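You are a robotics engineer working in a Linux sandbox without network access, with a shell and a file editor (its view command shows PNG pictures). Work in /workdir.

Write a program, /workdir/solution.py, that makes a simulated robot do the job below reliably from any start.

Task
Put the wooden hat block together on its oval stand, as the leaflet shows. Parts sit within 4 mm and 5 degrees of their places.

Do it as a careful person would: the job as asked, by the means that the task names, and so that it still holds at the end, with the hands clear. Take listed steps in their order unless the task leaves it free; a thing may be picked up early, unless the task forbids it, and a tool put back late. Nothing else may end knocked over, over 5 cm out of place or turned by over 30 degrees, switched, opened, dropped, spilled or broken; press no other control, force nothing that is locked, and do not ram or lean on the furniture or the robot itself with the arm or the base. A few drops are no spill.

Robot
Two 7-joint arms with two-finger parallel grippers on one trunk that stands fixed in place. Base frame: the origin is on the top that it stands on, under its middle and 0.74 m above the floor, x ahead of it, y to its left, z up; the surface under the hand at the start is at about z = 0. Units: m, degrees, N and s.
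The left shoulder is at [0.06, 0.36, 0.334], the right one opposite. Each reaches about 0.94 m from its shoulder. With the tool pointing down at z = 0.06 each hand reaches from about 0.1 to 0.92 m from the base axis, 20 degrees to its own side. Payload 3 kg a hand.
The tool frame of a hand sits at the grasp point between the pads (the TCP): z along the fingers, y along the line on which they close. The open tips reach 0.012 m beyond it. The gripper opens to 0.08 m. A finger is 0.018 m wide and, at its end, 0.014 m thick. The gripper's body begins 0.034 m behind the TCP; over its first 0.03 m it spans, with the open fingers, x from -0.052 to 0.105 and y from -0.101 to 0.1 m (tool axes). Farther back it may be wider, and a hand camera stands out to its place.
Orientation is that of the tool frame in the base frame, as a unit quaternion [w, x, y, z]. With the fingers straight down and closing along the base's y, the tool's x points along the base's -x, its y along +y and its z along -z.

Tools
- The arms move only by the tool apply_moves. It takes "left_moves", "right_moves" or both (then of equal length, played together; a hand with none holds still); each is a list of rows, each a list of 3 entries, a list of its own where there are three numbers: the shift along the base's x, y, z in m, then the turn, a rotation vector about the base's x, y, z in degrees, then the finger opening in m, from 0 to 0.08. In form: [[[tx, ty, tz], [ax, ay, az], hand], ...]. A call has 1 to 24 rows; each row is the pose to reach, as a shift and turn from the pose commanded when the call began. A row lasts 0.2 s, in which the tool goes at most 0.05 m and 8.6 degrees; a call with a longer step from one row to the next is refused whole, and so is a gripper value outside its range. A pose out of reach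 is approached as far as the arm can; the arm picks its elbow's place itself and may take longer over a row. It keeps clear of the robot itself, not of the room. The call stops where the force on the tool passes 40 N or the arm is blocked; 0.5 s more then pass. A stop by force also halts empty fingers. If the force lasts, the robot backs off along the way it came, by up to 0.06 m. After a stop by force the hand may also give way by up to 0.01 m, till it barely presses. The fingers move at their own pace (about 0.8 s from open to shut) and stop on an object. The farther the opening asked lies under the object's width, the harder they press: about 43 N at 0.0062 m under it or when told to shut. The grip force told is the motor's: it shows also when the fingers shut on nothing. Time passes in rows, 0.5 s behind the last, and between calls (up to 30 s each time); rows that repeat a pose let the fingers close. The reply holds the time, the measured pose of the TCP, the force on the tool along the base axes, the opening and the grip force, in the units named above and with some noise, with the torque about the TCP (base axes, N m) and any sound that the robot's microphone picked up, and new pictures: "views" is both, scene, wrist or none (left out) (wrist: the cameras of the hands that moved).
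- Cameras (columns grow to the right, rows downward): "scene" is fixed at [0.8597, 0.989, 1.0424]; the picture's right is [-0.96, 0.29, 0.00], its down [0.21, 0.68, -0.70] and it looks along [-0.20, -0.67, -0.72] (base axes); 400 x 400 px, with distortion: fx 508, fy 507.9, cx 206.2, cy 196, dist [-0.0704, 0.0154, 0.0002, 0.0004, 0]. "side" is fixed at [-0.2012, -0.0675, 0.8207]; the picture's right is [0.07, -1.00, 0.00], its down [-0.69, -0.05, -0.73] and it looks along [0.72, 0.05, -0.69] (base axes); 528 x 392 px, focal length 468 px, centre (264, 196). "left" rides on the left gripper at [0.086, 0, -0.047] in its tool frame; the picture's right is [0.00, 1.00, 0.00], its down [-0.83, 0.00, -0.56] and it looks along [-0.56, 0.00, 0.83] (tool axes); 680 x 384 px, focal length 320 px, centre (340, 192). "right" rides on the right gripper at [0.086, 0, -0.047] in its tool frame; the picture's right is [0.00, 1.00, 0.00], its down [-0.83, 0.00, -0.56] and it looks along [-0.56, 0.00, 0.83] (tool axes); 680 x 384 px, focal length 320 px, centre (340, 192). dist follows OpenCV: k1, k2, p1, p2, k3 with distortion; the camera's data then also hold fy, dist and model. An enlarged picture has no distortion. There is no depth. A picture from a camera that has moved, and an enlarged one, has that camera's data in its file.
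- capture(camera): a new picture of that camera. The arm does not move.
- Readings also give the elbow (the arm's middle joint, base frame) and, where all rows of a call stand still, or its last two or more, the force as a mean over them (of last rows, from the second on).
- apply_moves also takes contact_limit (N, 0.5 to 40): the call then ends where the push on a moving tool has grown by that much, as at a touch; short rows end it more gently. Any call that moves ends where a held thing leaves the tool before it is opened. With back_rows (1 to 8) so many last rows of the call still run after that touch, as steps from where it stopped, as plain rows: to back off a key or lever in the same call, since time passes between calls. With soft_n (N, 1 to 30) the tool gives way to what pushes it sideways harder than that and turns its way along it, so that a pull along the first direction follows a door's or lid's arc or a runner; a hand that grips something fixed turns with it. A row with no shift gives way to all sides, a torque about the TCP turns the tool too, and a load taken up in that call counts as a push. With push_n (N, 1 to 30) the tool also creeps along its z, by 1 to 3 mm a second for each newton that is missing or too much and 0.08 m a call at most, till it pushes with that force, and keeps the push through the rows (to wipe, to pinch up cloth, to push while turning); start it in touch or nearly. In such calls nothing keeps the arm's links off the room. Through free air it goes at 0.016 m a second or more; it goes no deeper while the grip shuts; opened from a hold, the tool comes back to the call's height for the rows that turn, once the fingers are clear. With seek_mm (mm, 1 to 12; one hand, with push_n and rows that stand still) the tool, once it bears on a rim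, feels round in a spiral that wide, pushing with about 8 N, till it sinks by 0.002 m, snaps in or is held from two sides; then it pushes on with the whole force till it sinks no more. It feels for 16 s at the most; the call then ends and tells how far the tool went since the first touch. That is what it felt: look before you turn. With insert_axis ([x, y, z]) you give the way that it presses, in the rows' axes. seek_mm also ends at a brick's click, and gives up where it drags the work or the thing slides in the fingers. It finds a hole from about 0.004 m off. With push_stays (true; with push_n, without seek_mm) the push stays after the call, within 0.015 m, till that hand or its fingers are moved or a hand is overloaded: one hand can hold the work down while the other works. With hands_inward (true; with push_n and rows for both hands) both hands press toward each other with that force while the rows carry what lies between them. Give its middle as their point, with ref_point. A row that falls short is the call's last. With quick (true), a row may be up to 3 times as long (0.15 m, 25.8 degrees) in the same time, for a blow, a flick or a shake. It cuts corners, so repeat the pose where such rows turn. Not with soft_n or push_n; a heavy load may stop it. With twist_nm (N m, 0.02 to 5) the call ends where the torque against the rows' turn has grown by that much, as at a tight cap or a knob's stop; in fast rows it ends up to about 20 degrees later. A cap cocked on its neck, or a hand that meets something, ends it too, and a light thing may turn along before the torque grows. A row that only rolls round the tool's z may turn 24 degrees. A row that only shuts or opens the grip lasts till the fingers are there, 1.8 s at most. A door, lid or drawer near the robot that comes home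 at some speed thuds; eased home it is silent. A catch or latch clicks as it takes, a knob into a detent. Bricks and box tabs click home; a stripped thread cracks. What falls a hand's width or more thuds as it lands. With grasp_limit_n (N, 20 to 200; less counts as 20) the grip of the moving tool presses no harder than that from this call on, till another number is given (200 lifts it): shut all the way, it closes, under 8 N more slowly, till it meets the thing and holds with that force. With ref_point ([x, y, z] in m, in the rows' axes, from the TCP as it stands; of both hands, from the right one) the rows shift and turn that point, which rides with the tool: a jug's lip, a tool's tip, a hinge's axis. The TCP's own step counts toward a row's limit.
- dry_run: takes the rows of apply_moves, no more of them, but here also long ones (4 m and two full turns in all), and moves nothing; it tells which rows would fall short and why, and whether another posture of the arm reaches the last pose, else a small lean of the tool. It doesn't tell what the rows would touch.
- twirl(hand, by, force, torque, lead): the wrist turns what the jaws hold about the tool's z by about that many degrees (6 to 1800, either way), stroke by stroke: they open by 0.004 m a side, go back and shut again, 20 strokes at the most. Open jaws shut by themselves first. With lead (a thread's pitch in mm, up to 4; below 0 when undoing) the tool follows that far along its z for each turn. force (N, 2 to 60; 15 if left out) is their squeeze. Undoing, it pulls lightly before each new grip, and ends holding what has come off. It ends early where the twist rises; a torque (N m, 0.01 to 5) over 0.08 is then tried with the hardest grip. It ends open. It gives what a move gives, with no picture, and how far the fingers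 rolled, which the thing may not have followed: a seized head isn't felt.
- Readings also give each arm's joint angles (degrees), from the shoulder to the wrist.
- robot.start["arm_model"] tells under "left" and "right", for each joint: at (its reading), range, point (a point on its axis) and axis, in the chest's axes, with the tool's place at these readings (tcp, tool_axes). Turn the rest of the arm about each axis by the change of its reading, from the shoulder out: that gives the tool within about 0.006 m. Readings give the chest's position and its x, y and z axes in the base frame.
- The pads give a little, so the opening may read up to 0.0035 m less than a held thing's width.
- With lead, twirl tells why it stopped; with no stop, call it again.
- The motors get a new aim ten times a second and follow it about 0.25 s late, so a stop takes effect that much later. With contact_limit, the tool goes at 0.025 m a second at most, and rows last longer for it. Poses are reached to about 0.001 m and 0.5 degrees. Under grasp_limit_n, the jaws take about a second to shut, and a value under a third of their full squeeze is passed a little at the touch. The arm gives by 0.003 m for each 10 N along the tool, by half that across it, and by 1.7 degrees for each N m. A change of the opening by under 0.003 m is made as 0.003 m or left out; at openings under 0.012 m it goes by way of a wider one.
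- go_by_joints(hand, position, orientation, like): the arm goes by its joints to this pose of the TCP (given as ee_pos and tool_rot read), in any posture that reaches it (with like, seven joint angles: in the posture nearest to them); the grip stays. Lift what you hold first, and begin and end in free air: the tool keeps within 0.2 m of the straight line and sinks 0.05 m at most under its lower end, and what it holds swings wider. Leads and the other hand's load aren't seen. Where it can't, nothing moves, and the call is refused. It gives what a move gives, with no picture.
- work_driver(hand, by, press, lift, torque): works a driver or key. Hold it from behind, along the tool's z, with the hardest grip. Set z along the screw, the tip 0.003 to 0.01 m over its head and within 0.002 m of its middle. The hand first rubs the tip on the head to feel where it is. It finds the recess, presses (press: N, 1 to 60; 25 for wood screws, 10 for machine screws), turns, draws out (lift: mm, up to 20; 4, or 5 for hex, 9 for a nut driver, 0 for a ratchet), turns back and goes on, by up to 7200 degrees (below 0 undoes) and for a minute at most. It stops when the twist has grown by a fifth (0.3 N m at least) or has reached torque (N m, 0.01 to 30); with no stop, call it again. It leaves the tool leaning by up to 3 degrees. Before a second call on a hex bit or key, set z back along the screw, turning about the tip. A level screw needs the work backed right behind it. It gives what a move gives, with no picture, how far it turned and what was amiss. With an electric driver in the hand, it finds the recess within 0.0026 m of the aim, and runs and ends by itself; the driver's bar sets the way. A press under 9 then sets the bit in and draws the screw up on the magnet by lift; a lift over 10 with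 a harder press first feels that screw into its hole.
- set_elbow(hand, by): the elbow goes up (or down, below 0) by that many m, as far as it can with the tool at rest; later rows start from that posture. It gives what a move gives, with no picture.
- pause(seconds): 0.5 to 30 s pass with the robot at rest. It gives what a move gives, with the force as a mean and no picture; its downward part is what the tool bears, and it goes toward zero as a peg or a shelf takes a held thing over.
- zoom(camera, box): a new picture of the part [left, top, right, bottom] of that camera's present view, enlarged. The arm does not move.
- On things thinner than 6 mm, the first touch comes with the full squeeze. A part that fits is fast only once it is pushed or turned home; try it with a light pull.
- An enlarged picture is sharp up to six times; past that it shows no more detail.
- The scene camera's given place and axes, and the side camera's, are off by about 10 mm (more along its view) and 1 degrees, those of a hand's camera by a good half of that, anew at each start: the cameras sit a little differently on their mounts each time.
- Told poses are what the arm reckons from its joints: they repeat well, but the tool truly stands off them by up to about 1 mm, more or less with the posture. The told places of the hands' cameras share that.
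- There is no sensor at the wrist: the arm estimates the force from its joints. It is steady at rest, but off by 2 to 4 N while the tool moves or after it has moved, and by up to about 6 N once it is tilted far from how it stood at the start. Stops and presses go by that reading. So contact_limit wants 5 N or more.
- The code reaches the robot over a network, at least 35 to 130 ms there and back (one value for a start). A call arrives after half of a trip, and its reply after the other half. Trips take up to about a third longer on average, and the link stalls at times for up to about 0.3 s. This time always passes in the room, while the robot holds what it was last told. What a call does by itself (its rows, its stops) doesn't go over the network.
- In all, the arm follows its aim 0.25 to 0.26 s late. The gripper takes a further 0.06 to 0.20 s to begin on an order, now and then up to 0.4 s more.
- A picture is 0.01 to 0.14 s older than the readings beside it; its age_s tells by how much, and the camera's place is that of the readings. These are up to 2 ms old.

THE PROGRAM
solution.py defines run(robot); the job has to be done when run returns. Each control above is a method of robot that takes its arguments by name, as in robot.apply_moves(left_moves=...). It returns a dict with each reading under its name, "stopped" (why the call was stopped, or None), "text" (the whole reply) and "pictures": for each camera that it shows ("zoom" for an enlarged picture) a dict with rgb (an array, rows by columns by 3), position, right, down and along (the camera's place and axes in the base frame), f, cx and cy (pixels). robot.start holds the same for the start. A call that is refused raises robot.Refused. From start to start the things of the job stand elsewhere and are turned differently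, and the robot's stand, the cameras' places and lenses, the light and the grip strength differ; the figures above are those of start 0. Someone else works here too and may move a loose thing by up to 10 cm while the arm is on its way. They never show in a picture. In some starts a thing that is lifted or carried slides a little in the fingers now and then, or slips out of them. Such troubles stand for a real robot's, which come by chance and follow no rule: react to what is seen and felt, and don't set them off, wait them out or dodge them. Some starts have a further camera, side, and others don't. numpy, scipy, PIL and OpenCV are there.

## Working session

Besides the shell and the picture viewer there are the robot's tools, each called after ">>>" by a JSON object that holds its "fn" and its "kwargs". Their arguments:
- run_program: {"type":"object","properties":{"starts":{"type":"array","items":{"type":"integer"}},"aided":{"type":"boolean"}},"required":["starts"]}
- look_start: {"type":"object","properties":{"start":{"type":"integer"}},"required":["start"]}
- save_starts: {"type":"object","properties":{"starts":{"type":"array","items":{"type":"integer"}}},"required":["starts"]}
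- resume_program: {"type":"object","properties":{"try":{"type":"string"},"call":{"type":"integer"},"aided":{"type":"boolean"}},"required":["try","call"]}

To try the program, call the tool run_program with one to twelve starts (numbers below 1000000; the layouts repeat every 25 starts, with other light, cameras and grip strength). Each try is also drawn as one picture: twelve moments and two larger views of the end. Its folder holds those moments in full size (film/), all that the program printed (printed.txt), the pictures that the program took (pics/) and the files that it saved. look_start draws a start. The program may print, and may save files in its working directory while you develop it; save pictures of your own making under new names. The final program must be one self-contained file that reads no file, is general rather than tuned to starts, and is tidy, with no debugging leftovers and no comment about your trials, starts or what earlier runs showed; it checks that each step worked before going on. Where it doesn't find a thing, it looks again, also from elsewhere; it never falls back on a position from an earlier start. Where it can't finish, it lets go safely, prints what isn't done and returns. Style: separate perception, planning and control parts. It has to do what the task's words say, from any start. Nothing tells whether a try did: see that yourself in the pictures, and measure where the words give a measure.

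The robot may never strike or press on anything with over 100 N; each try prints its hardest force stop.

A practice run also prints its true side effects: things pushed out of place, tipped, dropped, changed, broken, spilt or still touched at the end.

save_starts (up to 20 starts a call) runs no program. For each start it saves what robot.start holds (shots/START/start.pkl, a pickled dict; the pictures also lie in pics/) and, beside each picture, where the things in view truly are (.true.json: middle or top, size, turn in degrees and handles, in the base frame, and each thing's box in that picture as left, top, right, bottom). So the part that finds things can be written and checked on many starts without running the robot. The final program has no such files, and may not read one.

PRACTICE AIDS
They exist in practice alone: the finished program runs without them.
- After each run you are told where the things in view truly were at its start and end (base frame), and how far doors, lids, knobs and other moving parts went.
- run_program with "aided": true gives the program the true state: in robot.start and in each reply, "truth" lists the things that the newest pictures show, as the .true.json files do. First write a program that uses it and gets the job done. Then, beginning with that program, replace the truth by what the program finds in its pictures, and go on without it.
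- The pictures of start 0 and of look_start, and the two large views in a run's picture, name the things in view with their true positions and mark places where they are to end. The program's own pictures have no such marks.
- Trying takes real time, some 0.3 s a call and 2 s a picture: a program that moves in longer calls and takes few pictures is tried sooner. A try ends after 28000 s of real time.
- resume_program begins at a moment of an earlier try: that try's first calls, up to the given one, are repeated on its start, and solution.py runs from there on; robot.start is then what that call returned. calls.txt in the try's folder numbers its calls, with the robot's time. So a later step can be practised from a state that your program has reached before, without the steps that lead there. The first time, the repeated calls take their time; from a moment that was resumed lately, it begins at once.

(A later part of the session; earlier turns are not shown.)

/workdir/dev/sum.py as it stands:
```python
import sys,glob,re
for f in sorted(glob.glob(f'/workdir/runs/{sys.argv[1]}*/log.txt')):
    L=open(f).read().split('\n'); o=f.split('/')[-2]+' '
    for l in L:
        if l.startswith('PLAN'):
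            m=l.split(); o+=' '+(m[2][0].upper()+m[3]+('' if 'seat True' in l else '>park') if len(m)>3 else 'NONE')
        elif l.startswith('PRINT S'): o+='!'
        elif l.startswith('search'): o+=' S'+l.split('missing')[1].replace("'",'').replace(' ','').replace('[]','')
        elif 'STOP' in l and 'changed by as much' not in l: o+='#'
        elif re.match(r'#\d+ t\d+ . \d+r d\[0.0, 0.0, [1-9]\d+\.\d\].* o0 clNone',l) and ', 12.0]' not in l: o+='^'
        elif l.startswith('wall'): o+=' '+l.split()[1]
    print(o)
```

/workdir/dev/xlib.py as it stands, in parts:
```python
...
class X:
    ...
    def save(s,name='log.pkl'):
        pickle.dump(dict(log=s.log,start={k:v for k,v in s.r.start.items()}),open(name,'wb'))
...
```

```bash
cd /workdir; python dev/sum.py 067; for s in 3 4 6 9 10; do echo == $s; grep -E "^DROP|^HEAPS|^PLAN.*None|^PRINT|^STROKE|^wall" runs/067_start$s/log.txt | cut -c1-170 | awk '{k=substr($0,1,6); if(k=="STROKE"||k=="HEAPS "||k=="PLAN 0"){c[k]++; if(c[k]>6) next}; print}' | head -40; done
```

```text
067_start0  S Rbr# Rbr! S Rbr# Rlo# Rlo# Lsh Lsh Lke>park Lke! S Lke 629s
067_start10  S Lbr Rbr! S Lbr Llo!^#! S Rlo!^#! S NONE Rsh>park! S[sh] S[sh] S[sh] NONE S[sh] S[sh] S[sh] NONE S[sh] S[sh] S[sh] NONE S[sh] S[sh] NONE S[sh] S[sh] NONE S[sh] S[sh] S[sh] NONE S[sh] S[sh] S[sh] NONE S[sh] S[sh] S[sh] NONE S[sh] S[sh] S[sh] NONE S[sh] S[sh] S[sh] NONE S[sh] S[sh] S[sh] NONE S[sh] S[sh] S[sh] NONE S[sh] S[sh] S[sh] NONE S[sh] S[sh] S[sh] NONE S[sh] S[sh] S[sh] NONE S[sh] S[sh] S[sh] NONE^ S[sh] S[sh] S[sh] Llo S[sh] S[sh] S[sh] S[sh] S[sh] NONE# S[sh] S[sh] S[sh] NONE S[sh] S[sh] S[sh] NONE S[sh] S[sh] S[sh] NONE S[sh] S[sh] S[sh] NONE S[sh] S[sh] S[sh] NONE S[sh] S[sh] S[sh] NONE S[sh] S[sh] S[sh] NONE S[sh] S[sh] S[sh] NONE S[sh] S[sh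] S[sh] NONE S[sh] S[sh] S[sh] NONE S[sh] S[sh] S[sh] NONE# S[sh] S[sh] S[sh] NONE^ S[sh] S[sh] S[sh] Llo S[sh] S[sh]! S[sh] S[sh] S[sh] Rlo S[sh] S[sh]# S[sh] S[sh] S[sh] Lsh S[sh] S[sh]! S[sh] S[sh] NONE S[sh] S[sh] Lsh>park S[sh] S[sh] S[sh] S[sh] Lsh>park S[sh] S[sh] S[sh] S[sh] Lsh S[sh] S[sh] S[sh] S[sh] 13041s
067_start2  S Lbr! Lbr Rbr# Rlo! S Llo Rlo Lsh Lsh Lsh! S Lsh! S Rsh# Lsh>park Lsh Lke 745s
067_start3  S Lbr Rbr# Rlo# Rlo! S[sh] S[sh] S[sh] NONE# S[sh] S[sh] S[sh] NONE S[sh] S[sh] S[sh] NONE S[sh] S[sh] S[sh] NONE#^ S[sh] S[sh] S[sh] NONE# S[sh] S[sh] S[sh] NONE S[sh] S[sh] S[sh] NONE S[sh] S[sh] S[sh] NONE S[sh] S[sh] S[sh] NONE S[sh] S[sh] S[sh] NONE S[sh] S[sh] S[sh] NONE S[sh] S[sh] S[sh] NONE S[sh] S[sh] S[sh] NONE S[sh] S[sh] S[sh] NONE S[sh] S[sh] S[sh] NONE S[sh] S[sh] S[sh] NONE S[sh] S[sh] S[sh] NONE S[sh] S[sh] S[sh] NONE S[sh] S[sh] S[sh] NONE S[sh] S[sh] S[sh] NONE S[sh] S[sh] S[sh] NONE S[sh] S[sh] S[sh] NONE S[sh] S[sh] S[sh] NONE S[sh] S[sh] S[sh] NONE S[sh] S[sh] S[sh] NONE S[sh] S[sh] S[sh] NONE S[sh] S[sh] S[sh] NONE# S[sh] S[sh] S[sh] NONE S[sh] S[sh] S[sh] NONE^ S[sh] S[sh] S[sh] Llo S[sh] S[sh] S[sh] S[sh] S[sh] Lsh S[sh] S[sh]! S Rsh>park! S[sh] S[sh] S[sh] Rsh>park# Rsh# Rsh>park! S[sh] S[sh] S[sh] 10933s
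067_start4  S Rbr! S Rbr! S[br] S Lbr Rbr# Rlo# Llo! S[lo] S[lo] NONE# NONE 677s
067_start5  S Rbr# Rbr#! S Rbr#! S Rbr# Rlo! S Llo! S[lo] S[lo] Llo Rlo#! S NONE S NONE S NONE S NONE S NONE# S NONE# S NONE S NONE# S NONE# S NONE# S NONE#^ S Llo!^ Rlo# Lsh#! S Lsh Lsh Lke 1681s
067_start6  S Lbr! S Rbr! S Rbr# Lbr Rlo! S Rlo! S[lo] S[lo] Rlo S[lo] S[lo]!^ S[st,br,br,lo] S[st,br,br,lo]## 999s
067_start9  S Lbr! S Lbr Lbr Rlo! S Llo! S NONE NONE NONE NONE 598s
== 3
DROP lo 26 36 [0.532, 0.179, 0.078]
PRINT Setback: DROPPED long crown piece
HEAPS 95s missing ['sh'] [('lo', [0.589, 0.163, 0.039], 89, [891.0, 0.9]), ('ke', [0.67, 0.416, 0.071], 15, [457.0, 0.89])]
PLAN 0.8s None
STROKE 135s [0.585, 0.164, 0.011] 167 CD left 6 [0.672, 0.144, 0.053] z[0.0, 0.0, -1.0] => [0.527, 0.178, 0.036] 167
HEAPS 39s missing ['sh'] [('lo', [0.558, 0.176, 0.038], 90, [968.0, 0.9]), ('ke', [0.671, 0.416, 0.071], 15, [492.0, 0.88])]
PLAN 0.3s None
STROKE 13s [0.554, 0.178, 0.011] 159 CD left 6 [0.637, 0.147, 0.053] z[0.0, 0.0, -1.0] => [0.498, 0.199, 0.036] 159
HEAPS 43s missing ['sh'] [('lo', [0.505, 0.201, 0.036], 90, [938.0, 0.9]), ('ke', [0.67, 0.416, 0.071], 15, [490.0, 0.87])]
PLAN 0.3s None
STROKE 26s [0.502, 0.202, 0.011] 156 CD left 6 [0.578, 0.161, 0.053] z[-0.0, -0.0, -1.0] => [0.447, 0.226, 0.036] 156
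HEAPS 39s missing ['sh'] [('lo', [0.451, 0.225, 0.036], 90, [909.0, 0.87]), ('ke', [0.67, 0.415, 0.071], 15, [492.0, 0.87])]
PLAN 0.3s None
STROKE 23s [0.448, 0.226, 0.011] 156 CD left 6 [0.523, 0.185, 0.053] z[-0.0, -0.0, -1.0] => [0.393, 0.25, 0.036] 156
HEAPS 39s missing ['sh'] [('lo', [0.423, 0.236, 0.036], 90, [834.0, 0.9]), ('ke', [0.671, 0.416, 0.071], 15, [488.0, 0.87])]
PLAN 0.3s None
STROKE 22s [0.42, 0.238, 0.011] 156 CD right 6 [0.496, 0.196, 0.053] z[-0.0, -0.0, -1.0] => [0.365, 0.262, 0.036] 156
HEAPS 37s missing ['sh'] [('lo', [0.365, 0.256, 0.034], 79, [703.0, 0.91]), ('ke', [0.671, 0.416, 0.071], 15, [490.0, 0.86])]
PLAN 0.3s None
STROKE 42s [0.362, 0.258, 0.0] 156 CD right 6 [0.423, 0.184, 0.042] z[-0.0, -0.0, -1.0] => [0.351, 0.267, 0.025] 119
DROP sh 17 31 [0.502, 0.174, 0.061]
PRINT Setback: DROPPED short crown piece
PRINT Setback: the short crown piece is no longer where it was
PRINT Setback: the short crown piece is no longer where it was
PRINT Not done: can't find the short crown piece. Not in place: short crown piece, key piece
wall 10933s calls 1754
== 4
DROP br 3 11 [0.528, -0.243, 0.047]
PRINT Setback: DROPPED brim half
DROP br 13 24 [0.525, -0.196, 0.061]
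PRINT Setback: DROPPED brim half
DROP lo 46 50 [0.579, 0.033, 0.076]
PRINT Setback: DROPPED long crown piece
HEAPS 98s missing [] [('lo', [0.55, -0.0, 0.102], 32, [800.0, 0.91])]
PLAN 1.5s None
PLAN 1.6s None
STROKE 16s [0.536, -0.009, 0.028] -76 CD None
PRINT Not done: there is no way to take hold of the long crown piece. Not in place: long crown piece, short crown piece, short crown piece, key piece
wall 677s calls 234
== 6
DROP br 5 12 [0.482, -0.113, 0.047]
PRINT Setback: DROPPED brim half
PRINT Setback: the brim half is no longer where it was
DROP lo 12 30 [0.339, 0.244, 0.033]
PRINT Setback: DROPPED long crown piece
DROP lo 14 17 [0.445, 0.117, 0.076]
PRINT Setback: DROPPED long crown piece
HEAPS 93s missing ['lo'] []
HEAPS 73s missing ['lo'] [('lo', [0.339, 0.245, 0.076], 0, [132.0, 0.94])]
PRINT Setback: the stand is no longer where it was
HEAPS 56s missing ['st', 'br', 'lo'] [('br', [0.494, 0.027, 0.056], 8, [593.0, 0.57]), ('lo', [0.518, 0.039, 0.149], 14, [246.0, 0.94])]
PRINT Not done: can't find the stand, brim half, long crown piece. Not in place: brim half, brim half, long crown piece, long crown piece, short crown piece, short crown 
wall 999s calls 251
== 9
DROP br 8 11 [0.507, -0.063, 0.075]
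PRINT Setback: DROPPED brim half
DROP lo 11 23 [0.399, 0.232, 0.031]
PRINT Setback: DROPPED long crown piece
DROP lo 10 17 [0.481, 0.263, 0.077]
PRINT Setback: DROPPED long crown piece
PLAN 1.7s None
PLAN 4.4s None
PLAN 5.2s None
PLAN 5.3s None
STROKE 28s [0.439, 0.269, 0.01] 96 CD None
STROKE 24s [0.395, 0.233, 0.012] -94 CD None
PRINT Not done: there is no way to take hold of the long crown piece. Not in place: long crown piece, long crown piece, short crown piece, short crown piece, key piece
wall 598s calls 244
== 10
DROP br 5 28 [0.413, -0.381, 0.031]
PRINT Setback: DROPPED brim half
PRINT Setback: the long crown piece slid in the fingers
PRINT Setback: the long crown piece slipped out of the fingers
PRINT Setback: the long crown piece slid in the fingers
PRINT Setback: the long crown piece slipped out of the fingers
PLAN 8.6s None
STROKE 704s [0.432, 0.108, 0.011] 174 CD None
PRINT Setback: the long crown piece is no longer where it was
HEAPS 41s missing ['sh'] [('lo', [0.436, 0.108, 0.053], 80, [935.0, 0.95]), ('lo', [0.574, 0.2, 0.036], 89, [815.0, 0.93])]
PLAN 0.6s None
STROKE 164s [0.432, 0.108, 0.011] 174 CD right 6 [0.362, 0.179, 0.053] z[-0.0, -0.0, -1.0] => [0.44, 0.104, 0.036] 138
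HEAPS 34s missing ['sh'] [('lo', [0.436, 0.11, 0.051], 81, [916.0, 0.95]), ('lo', [0.575, 0.201, 0.036], 89, [828.0, 0.93])]
PLAN 0.5s None
STROKE 36s [0.432, 0.11, 0.011] 172 CD right 6 [0.363, 0.183, 0.053] z[-0.0, -0.0, -1.0] => [0.44, 0.107, 0.036] 137
HEAPS 41s missing ['sh'] [('lo', [0.435, 0.112, 0.05], 79, [954.0, 0.94]), ('lo', [0.575, 0.201, 0.036], 89, [828.0, 0.94])]
PLAN 0.6s None
STROKE 16s [0.431, 0.112, 0.011] 171 CD left 6 [0.523, 0.126, 0.057] z[0.3, -0.0, -1.0] => [0.418, 0.11, 0.036] -152
HEAPS 36s missing ['sh'] [('lo', [0.417, 0.12, 0.04], 90, [895.0, 0.93]), ('lo', [0.574, 0.201, 0.036], 89, [826.0, 0.94])]
PLAN 0.6s None
STROKE 23s [0.413, 0.119, 0.011] -164 CD right 6 [0.484, 0.184, 0.053] z[0.0, -0.0, -1.0] => [0.402, 0.111, 0.036] -128
HEAPS 41s missing ['sh'] [('lo', [0.4, 0.113, 0.037], 90, [917.0, 0.93]), ('lo', [0.574, 0.201, 0.036], 89, [827.0, 0.94])]
PLAN 0.7s None
STROKE 13s [0.397, 0.11, 0.011] -132 CD None
HEAPS 42s missing ['sh'] [('lo', [0.4, 0.113, 0.037], 90, [916.0, 0.93]), ('lo', [0.609, 0.204, 0.036], 89, [813.0, 0.94])]
PLAN 0.7s None
DROP lo 28 43 [0.533, 0.211, 0.046]
PRINT Setback: DROPPED long crown piece
DROP sh 23 33 [0.404, 0.037, 0.076]
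PRINT Setback: DROPPED short crown piece
PLAN 1.0s None
PRINT Not done: can't find the short crown piece. Not in place: short crown piece, key piece
wall 13041s calls 2174
```

```bash
cd /workdir; python - <<'E'
from PIL import Image
ims=[Image.open(f'runs/067_start{s}/film.png').crop((120,600,520,1000)).resize((600,600),Image.LANCZOS) for s in (3,4,6,9,10)]
o=Image.new('RGB',(1800,1200))
for i,im in enumerate(ims): o.paste(im,(i%3*600,i//3*600))
o.save('v/m.png')
E
ls runs/067_start4/film
```

```text
00_0s.png
01_20s.png
02_63s.png
03_81s.png
04_111s.png
05_130s.png
06_177s.png
07_210s.png
08_268s.png
09_321s.png
10_407s.png
11_489s.png
```

View /workdir/v/m.png

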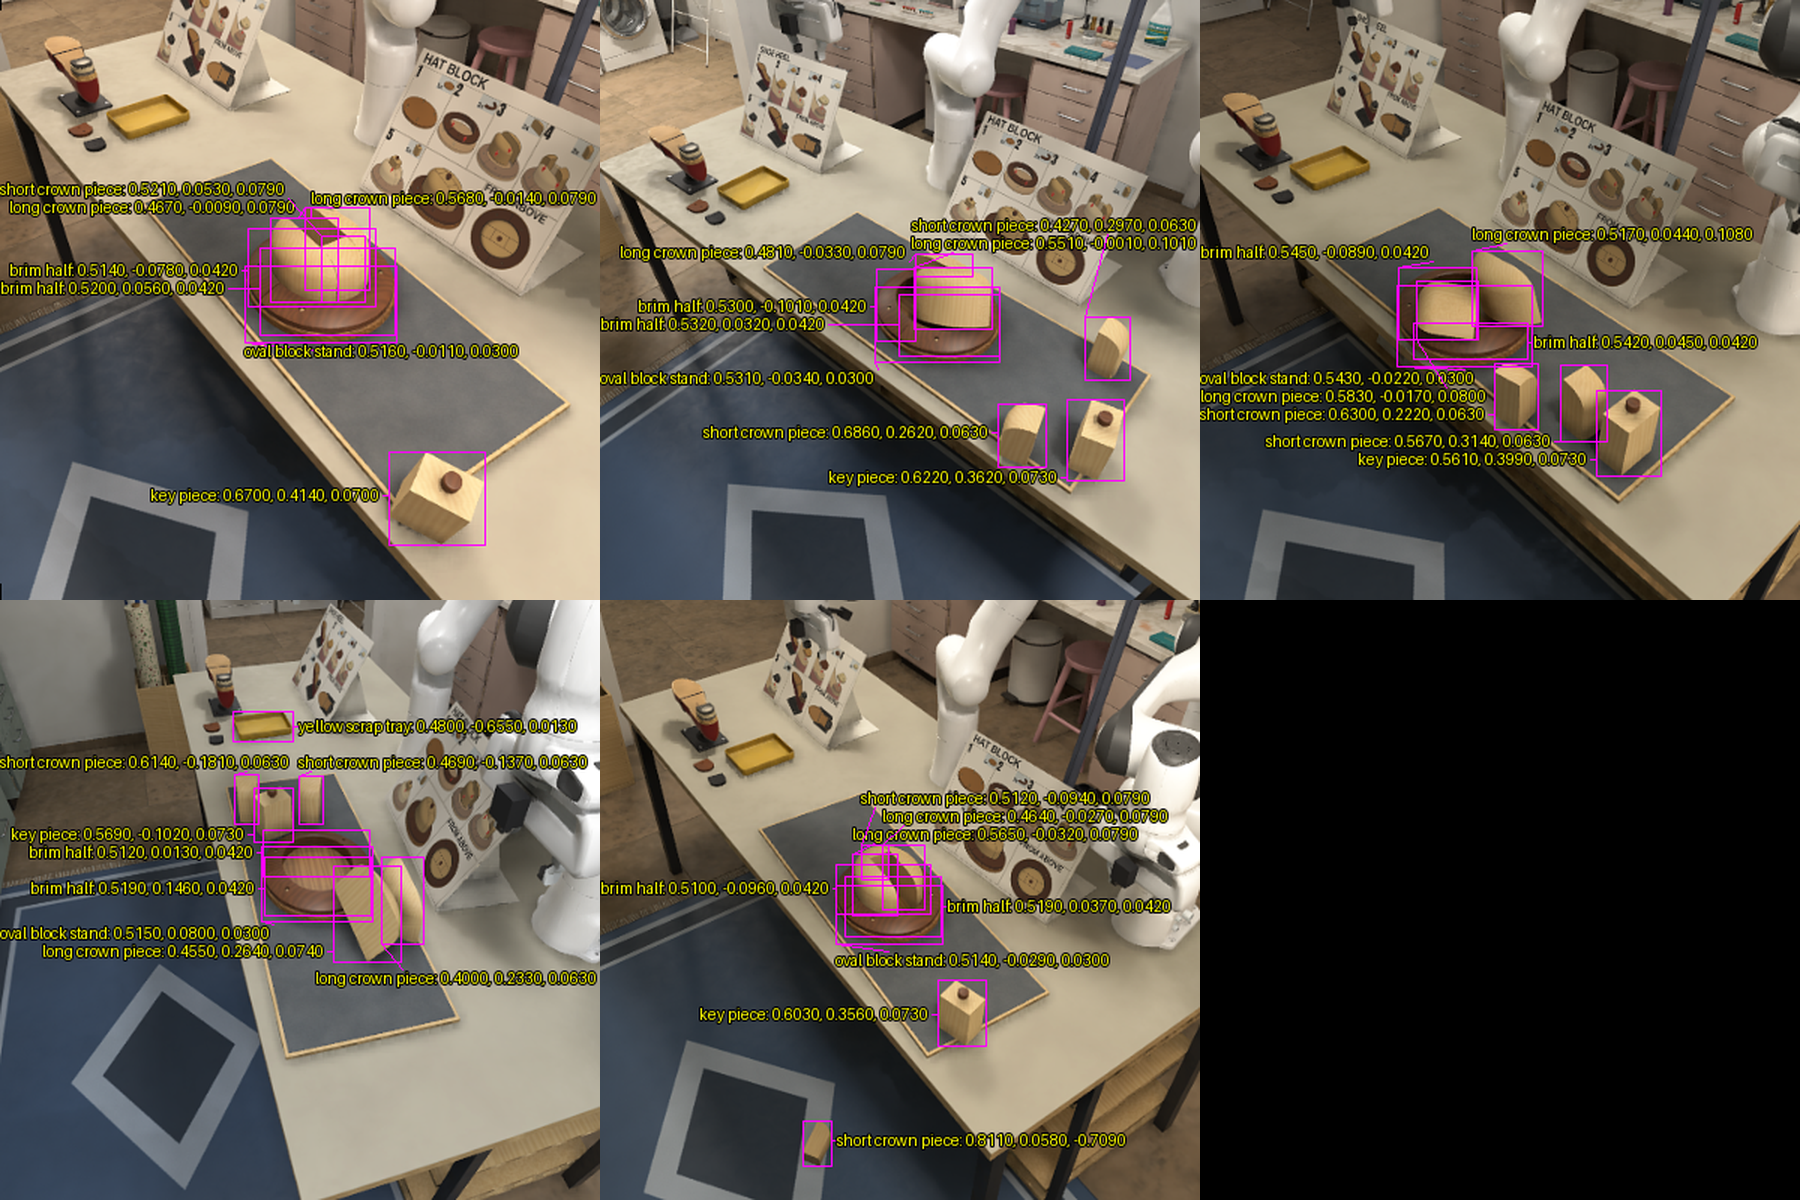

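```bash
cd /workdir; for d in runs/04[6-9]* runs/05[0-8]* runs/061* runs/066*; do p=$d/printed.txt; [ -f $p ] || continue; n=$(grep -c "slipped" $p); e=$(tail -1 $p | cut -c1-60); if [ $n -gt 0 ] || ! echo "$e" | grep -q "put together"; then echo "$(basename $d) $(grep slipped $p | awk '{print $3}' | tr '\n' ' ') | $e"; fi; done; ls -d runs/04[6-9]* runs/05[0-8]* runs/061* runs/066* | wc -l
```

```text
046_start47 short key  | The hat block is put together.
046_start49 long  | Not done: there is no way to take hold of the long crown pie
047_start59  | Not done: can't find the key piece. Not in place: key piece
047_start60 short short short short  | The hat block is put together.
047_start62 brim brim  | The hat block is put together.
048_start49  | 
050_start66  | Not done: too many setbacks. Not in place: short crown piece
050_start67 brim short short  | Not done: can't find the short crown piece. Not in place: sh
050_start68 long key  | The hat block is put together.
050_start70 short  | The hat block is put together.
050_start84 short  | Not done: can't find the short crown piece. Not in place: sh
051_start66 short short  | Not done: there is no way to take hold of the short crown pi
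051_start67 brim key key  | The hat block is put together.
051_start84 brim  | The hat block is put together.
051_start85 key  | The hat block is put together.
052_start66  | Not done: can't find the stand, brim half, brim half, long c
053_start66 key  | The hat block is put together.
054_start109 key key  | The hat block is put together.
054_start120 long short  | The hat block is put together.
054_start91 brim  | The hat block is put together.
055_start100 brim key  | The hat block is put together.
055_start106 long key  | The hat block is put together.
056_start111 short  | The hat block is put together.
056_start113 brim key  | The hat block is put together.
056_start115 brim short  | The hat block is put together.
056_start122 short  | The hat block is put together.
057_start117 long key  | The hat block is put together.
057_start118 long long long short short short  | The hat block is put together.
057_start126 key key  | The hat block is put together.
058_start127 short  | The hat block is put together.
058_start128 long key  | The hat block is put together.
058_start133 brim long short short  | The hat block is put together.
061_start132 long  | TypeError: 'NoneType' object is not subscriptable
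061_start135 brim long  | The hat block is put together.
061_start136 long  | The hat block is put together.
061_start138 long  | The hat block is put together.
066_start143 brim  | Not done: can't find the brim half. Not in place: brim half,
84
```

```bash
cd /workdir; grep -n "DROP lo 14" runs/067_start6/log.txt; awk '/DROP lo 14/{f=1} f' runs/067_start6/log.txt | grep -v swing | cut -c1-200 | head -60; echo; awk '/STROKE 704/{exit} /slipped/{c++} c>=2' runs/067_start10/log.txt | grep -v swing| cut -c1-200 | head -40
```

```text
151:DROP lo 14 17 [0.445, 0.117, 0.076]
DROP lo 14 17 [0.445, 0.117, 0.076]
#154 t304 r 3r d[0.5, -75.1, 0.1] a[-0.2, -0.1, 0.1] o62 clNone -> [446.7, 41.4, 150.5] F[1.0, -1.4, -1.4] w62.7  
#155 t305 r 2r d[0.0, 0.0, 40.0] a[0.0, 0.0, 0.0] o62 clNone -> [446.2, 41.5, 191.0] F[1.4, -2.8, -0.7] w62.4  
#156 t307 r 3r d[0.0, 0.0, 0.0] a[0, 0, 0] o0 clNone -> [446.2, 41.5, 190.9] F[1.3, -3.1, -0.6] w0.0  
PRINT Setback: DROPPED long crown piece
#157 t308 r 4r d[0.4, 0.3, 80.0] a[0.0, 0.0, 0.0] o0 clNone -> [446.9, 41.8, 270.8] F[0.3, -1.0, -1.5] w0.0  
WITHDRAWN
  track 8v 4.1s bo 1135 98% 0.2 0.0|le 202 86% 0.1 0.0|st 576 84% 0.1 0.0|br 864 54% 0.2 0.2|br 900 70% 0.1 0.3|lo 274 94% 0.7 0.3|sh 258 86% 0.7 0.1|sh 249 92% 0.3 0.1|ke 273 95% 0.3 0.1|
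search 8v 21s missing ['lo']
  track 16v 4.3s bo 2177 99% 0.2 0.0|le 524 81% 0.5 0.0|st 1138 83% 0.1 0.1|br 1651 55% 0.1 0.1|br 1635 69% 0.1 0.0|lo 491 93% 0.2 0.0|sh 479 88% 0.1 0.0|sh 450 92% 0.1 0.0|ke 528 95% 0.1 0.1|
search 16v 41s missing ['lo']
HEAPS 93s missing ['lo'] []
PLAN 1.3s right lo at [0.339, 0.246, 0.012] grasp [0.0, 0.0, 0.075] lean 0 seat True [0.532, 0.039, 0.026] q [64.0, 28.0, 0.0, 98.0, 0.0, 54.0, -16.0]
  track 1v 0.5s bo 25 92% 0.1 0.0|st 41 98% 0.2 0.0|br 63 66% 0.3 0.0|lo 129 92% 0.1 0.0|sh 40 95% 0.3 0.0|sh 136 85% 0.1 0.0|ke 118 92% 0.0 0.1|
#197 t421 r 3r d[-16.9, 6.2, -63.8] a[0.1, -0.1, 0.1] o64 cl12.0 -> [338.9, 245.6, 146.5] F[-0.1, -2.7, 0.1] w64.3  
  track 1v 0.4s bo 17 99% 0.0 0.0|st 59 92% 0.1 0.0|br 62 78% 0.2 0.0|lo 173 94% 0.3 0.0|sh 97 78% 0.4 0.0|ke 19 76% 0.3 0.0|
#199 t425 r 3r d[0.0, -0.1, -59.9] a[0.1, -0.1, 0.1] o64 cl12.0 -> [339.6, 245.7, 86.8] F[-1.4, -0.5, 0.0] w64.3  
#200 t426 r 3r d[0.0, 0.0, 0.0] a[0, 0, 0] o0 clNone -> [339.3, 245.7, 86.8] F[-2.1, -0.7, 0.1] w49.6  
#201 t427 r 2r d[0.0, 0.0, 12.0] a[0.0, 0.0, 0.0] o0 clNone -> [339.3, 244.7, 98.8] F[-0.5, -1.5, -5.7] w49.6  
  track 1v 0.4s st 66 90% 0.1 0.0|br 60 89% 0.2 0.0|*lo 155 97% 1.0 0.5|sh 60 82% 0.1 0.1|ke 25 83% 0.5 0.1|
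  track 4v 1.8s bo 478 99% 0.4 0.0|le 62 90% 0.4 0.1|st 216 87% 0.1 0.0|br 402 53% 0.5 0.3|br 408 73% 0.1 0.2|*lo 72 94% 1.3 0.6|sh 133 92% 0.4 0.0|sh 164 95% 0.2 0.0|ke 254 96% 1.0 0.0|
search 4v 7s missing ['lo']
  track 8v 2.6s bo 949 98% 0.0 0.0|le 117 91% 0.2 0.1|st 481 85% 0.1 0.0|br 871 56% 0.2 0.0|br 706 74% 0.1 0.0|*lo 132 94% 0.5 0.2|sh 296 93% 0.2 0.1|sh 331 95% 0.1 0.1|ke 510 96% 0.1 0.0|
search 8v 22s missing ['lo']
HEAPS 73s missing ['lo'] [('lo', [0.339, 0.245, 0.076], 0, [132.0, 0.94])]
#221 t497 r 10r d[30.0, -60.0, 51.8] a[-0.3, -0.2, 10.7] o0 clNone -> [369.5, 184.7, 150.4] F[1.1, -0.4, -5.8] w49.6  
  track 1v 0.3s le 65 78% 0.2 0.1|st 49 98% 0.2 0.0|br 215 58% 0.6 0.0|*lo 136 97% 1.3 0.4|sh 23 99% 0.1 0.0|sh 99 82% 0.2 0.1|ke 17 65% 0.1 0.0|
#223 t499 r 9r d[149.5, -149.8, 0.0] a[-0.1, -0.2, 0.2] o0 clNone -> [517.1, 37.9, 151.8] F[-4.8, 6.2, 0.1] w49.6  
  track 2v 3.9s bo 343 65% 0.1 0.0|le 158 75% 0.2 0.1|st LOST|br LOST|br LOST|*lo 203 92% 16.0 13.5|
PRINT Setback: the stand is no longer where it was
#227 t506 r 1r d[0.0, 0.0, 20.0] a[0.0, 0.0, 0.0] o0 clNone -> [518.1, 35.2, 169.7] F[1.3, -0.2, -4.2] w49.6  
WITHDRAWN
  track 4v 0.4s bo 500 88% 0.5 0.0|le 67 96% 0.3 0.0|*lo 137 95% 0.8 0.8|sh 132 90% 0.1 0.0|sh 165 95% 0.2 0.0|ke 258 96% 0.2 0.0|
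search 4v 17s missing ['st', 'br', 'br', 'lo']
  track 8v 0.3s bo 874 88% 0.1 0.0|le 133 91% 0.2 0.2|*lo 245 94% 0.5 0.2|sh 274 92% 0.2 0.0|sh 321 95% 0.2 0.0|ke 515 96% 0.1 0.0|
search 8v 14s missing ['st', 'br', 'br', 'lo']
HEAPS 56s missing ['st', 'br', 'lo'] [('br', [0.494, 0.027, 0.056], 8, [593.0, 0.57]), ('lo', [0.518, 0.039, 0.149], 14, [246.0, 0.94])]
#247 t583 r 4r d[0.0, 0.0, -90.3] a[0.0, 0.0, 0.0] o0 cl9.0 -> [516.6, 37.3, 150.0] F[0.5, -1.8, -1.6] w49.6 STOP stopped in row 2 (right hand): the force on the tool changed by as muc 
#248 t584 r 3r d[0.0, 0.0, -70.1] a[0.0, 0.0, 0.0] o0 cl9.0 -> [515.3, 38.9, 131.9] F[-1.8, 0.9, -3.2] w49.6 STOP stopped in row 2 (right hand): the force on the tool changed by as muc 
#249 t586 r 3r d[0.0, 0.0, 0.0] a[0, 0, 0] o59 clNone -> [516.7, 38.0, 131.7] F[0.3, -1.1, -1.8] w59.8  
#250 t588 r 7r d[0.3, 0.2, 80.0] a[0.0, 0.0, 0.0] o59 clNone -> [517.0, 37.1, 211.9] F[0.6, 0.7, -4.2] w59.8  
PRINT Not done: can't find the stand, brim half, long crown piece. Not in place: brim half, brim half, long crown piece, long crown piece, short crown piece, short crown piece, key piece
wall 999s calls 251

PRINT Setback: the long crown piece slipped out of the fingers
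#135 t264 r 3r d[-3.5, -10.1, 79.0] a[0.0, 0.0, 0.0] o0 clNone -> [436.1, 76.8, 234.8] F[-1.3, 0.9, -0.6] w0.0  
WITHDRAWN
  track 8v 2.2s bo 1161 94% 0.2 0.1|le 251 86% 0.4 0.2|st 524 71% 0.2 0.1|br 817 75% 0.2 0.1|br 874 60% 0.3 0.2|lo 331 92% 1.7 0.4|sh 156 90% 0.2 0.2|sh 248 73% 0.5 0.4|ke 255 91% 0.3 0.0|
search 8v 3s missing []
PLAN 8.6s None
```

```bash
cd /workdir; ls; ls src dev | head -200; wc -l src/*; cat dev/build.py
```

```text
dev
pics
runs
shots
solution.py
src
start0
v
dev:
arc.sh
build.py
c8
chk.py
drop.py
e1.py
e2.py
e3.py
e4.py
e5.py
e6.py
e7.py
ed.py
fit1.py
fit2.py
fit3.py
ft.py
fuzz.py
hook1.py
hook2.py
hook3.py
hook4.py
hook5.py
hook6.py
hook7.py
kin0.py
lc.sh
lg.sh
lib.py
lib_old.py
log.py
m118.png
m118b.png
mem.py
mk8.py
mkhook.py
mkx.py
mont.py
o1.txt
o2.txt
pics.py
rec.py
sc1.py
shapes_fit.py
show.py
sol_016.py
solution_058.py
solution_066.py
src_016
src_019
src_022
src_033
src_036
src_037pre
src_038
src_039
src_041
src_046
src_047
src_050
src_051
src_054
src_058
src_065
src_066
st1.py
sum.py
t1.py
t10.py
t11.py
t12.py
t13.py
t14.py
t15.py
t16.py
t17.py
t18.py
t19.py
t2.py
t20.py
t21.py
t22.py
t23.py
t24.py
t25.py
t26.py
t27.py
t28.py
t29.py
t3.py
t30.py
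t31.py
t32.py
t33.py
t34.py
t35.py
t36.py
t37.py
t38.py
t39.py
t4.py
t40.py
t41.py
t42.py
t43.py
t44.py
t45.py
t46.py
t47.py
t48.py
t49.py
t5.py
t50.py
t6.py
t60.py
t61.py
t62.py
t63.py
t64.py
t65.py
t66.py
t67.py
t68.py
t69.py
t7.py
t70.py
t8.py
t9.py
t_kin.py
tmp_a.py
tmp_e.py
tools.py
x1.py
x2.py
x3.py
x4.py
x_sc.py
xlib.py

src:
a_geometry.py
b_models.py
c_perception.py
c_search.py
d_grasps.py
d_planning.py
d_righting.py
e_control.py
f_job.py
   149 src/a_geometry.py
   296 src/b_models.py
   190 src/c_perception.py
   426 src/c_search.py
   188 src/d_grasps.py
   512 src/d_planning.py
   296 src/d_righting.py
    86 src/e_control.py
   423 src/f_job.py
  2566 total
import sys,glob
parts=sorted(glob.glob('/workdir/src/*.py'))
txt=''.join(open(p).read() for p in parts)
open('/workdir/dev/lib.py','w').write(txt)
if len(sys.argv)>1:
    for extra in sys.argv[1:]:
        if extra!='final': txt+='\n\n'+open('/workdir/dev/'+extra).read()
    open('/workdir/solution.py','w').write(txt)
```

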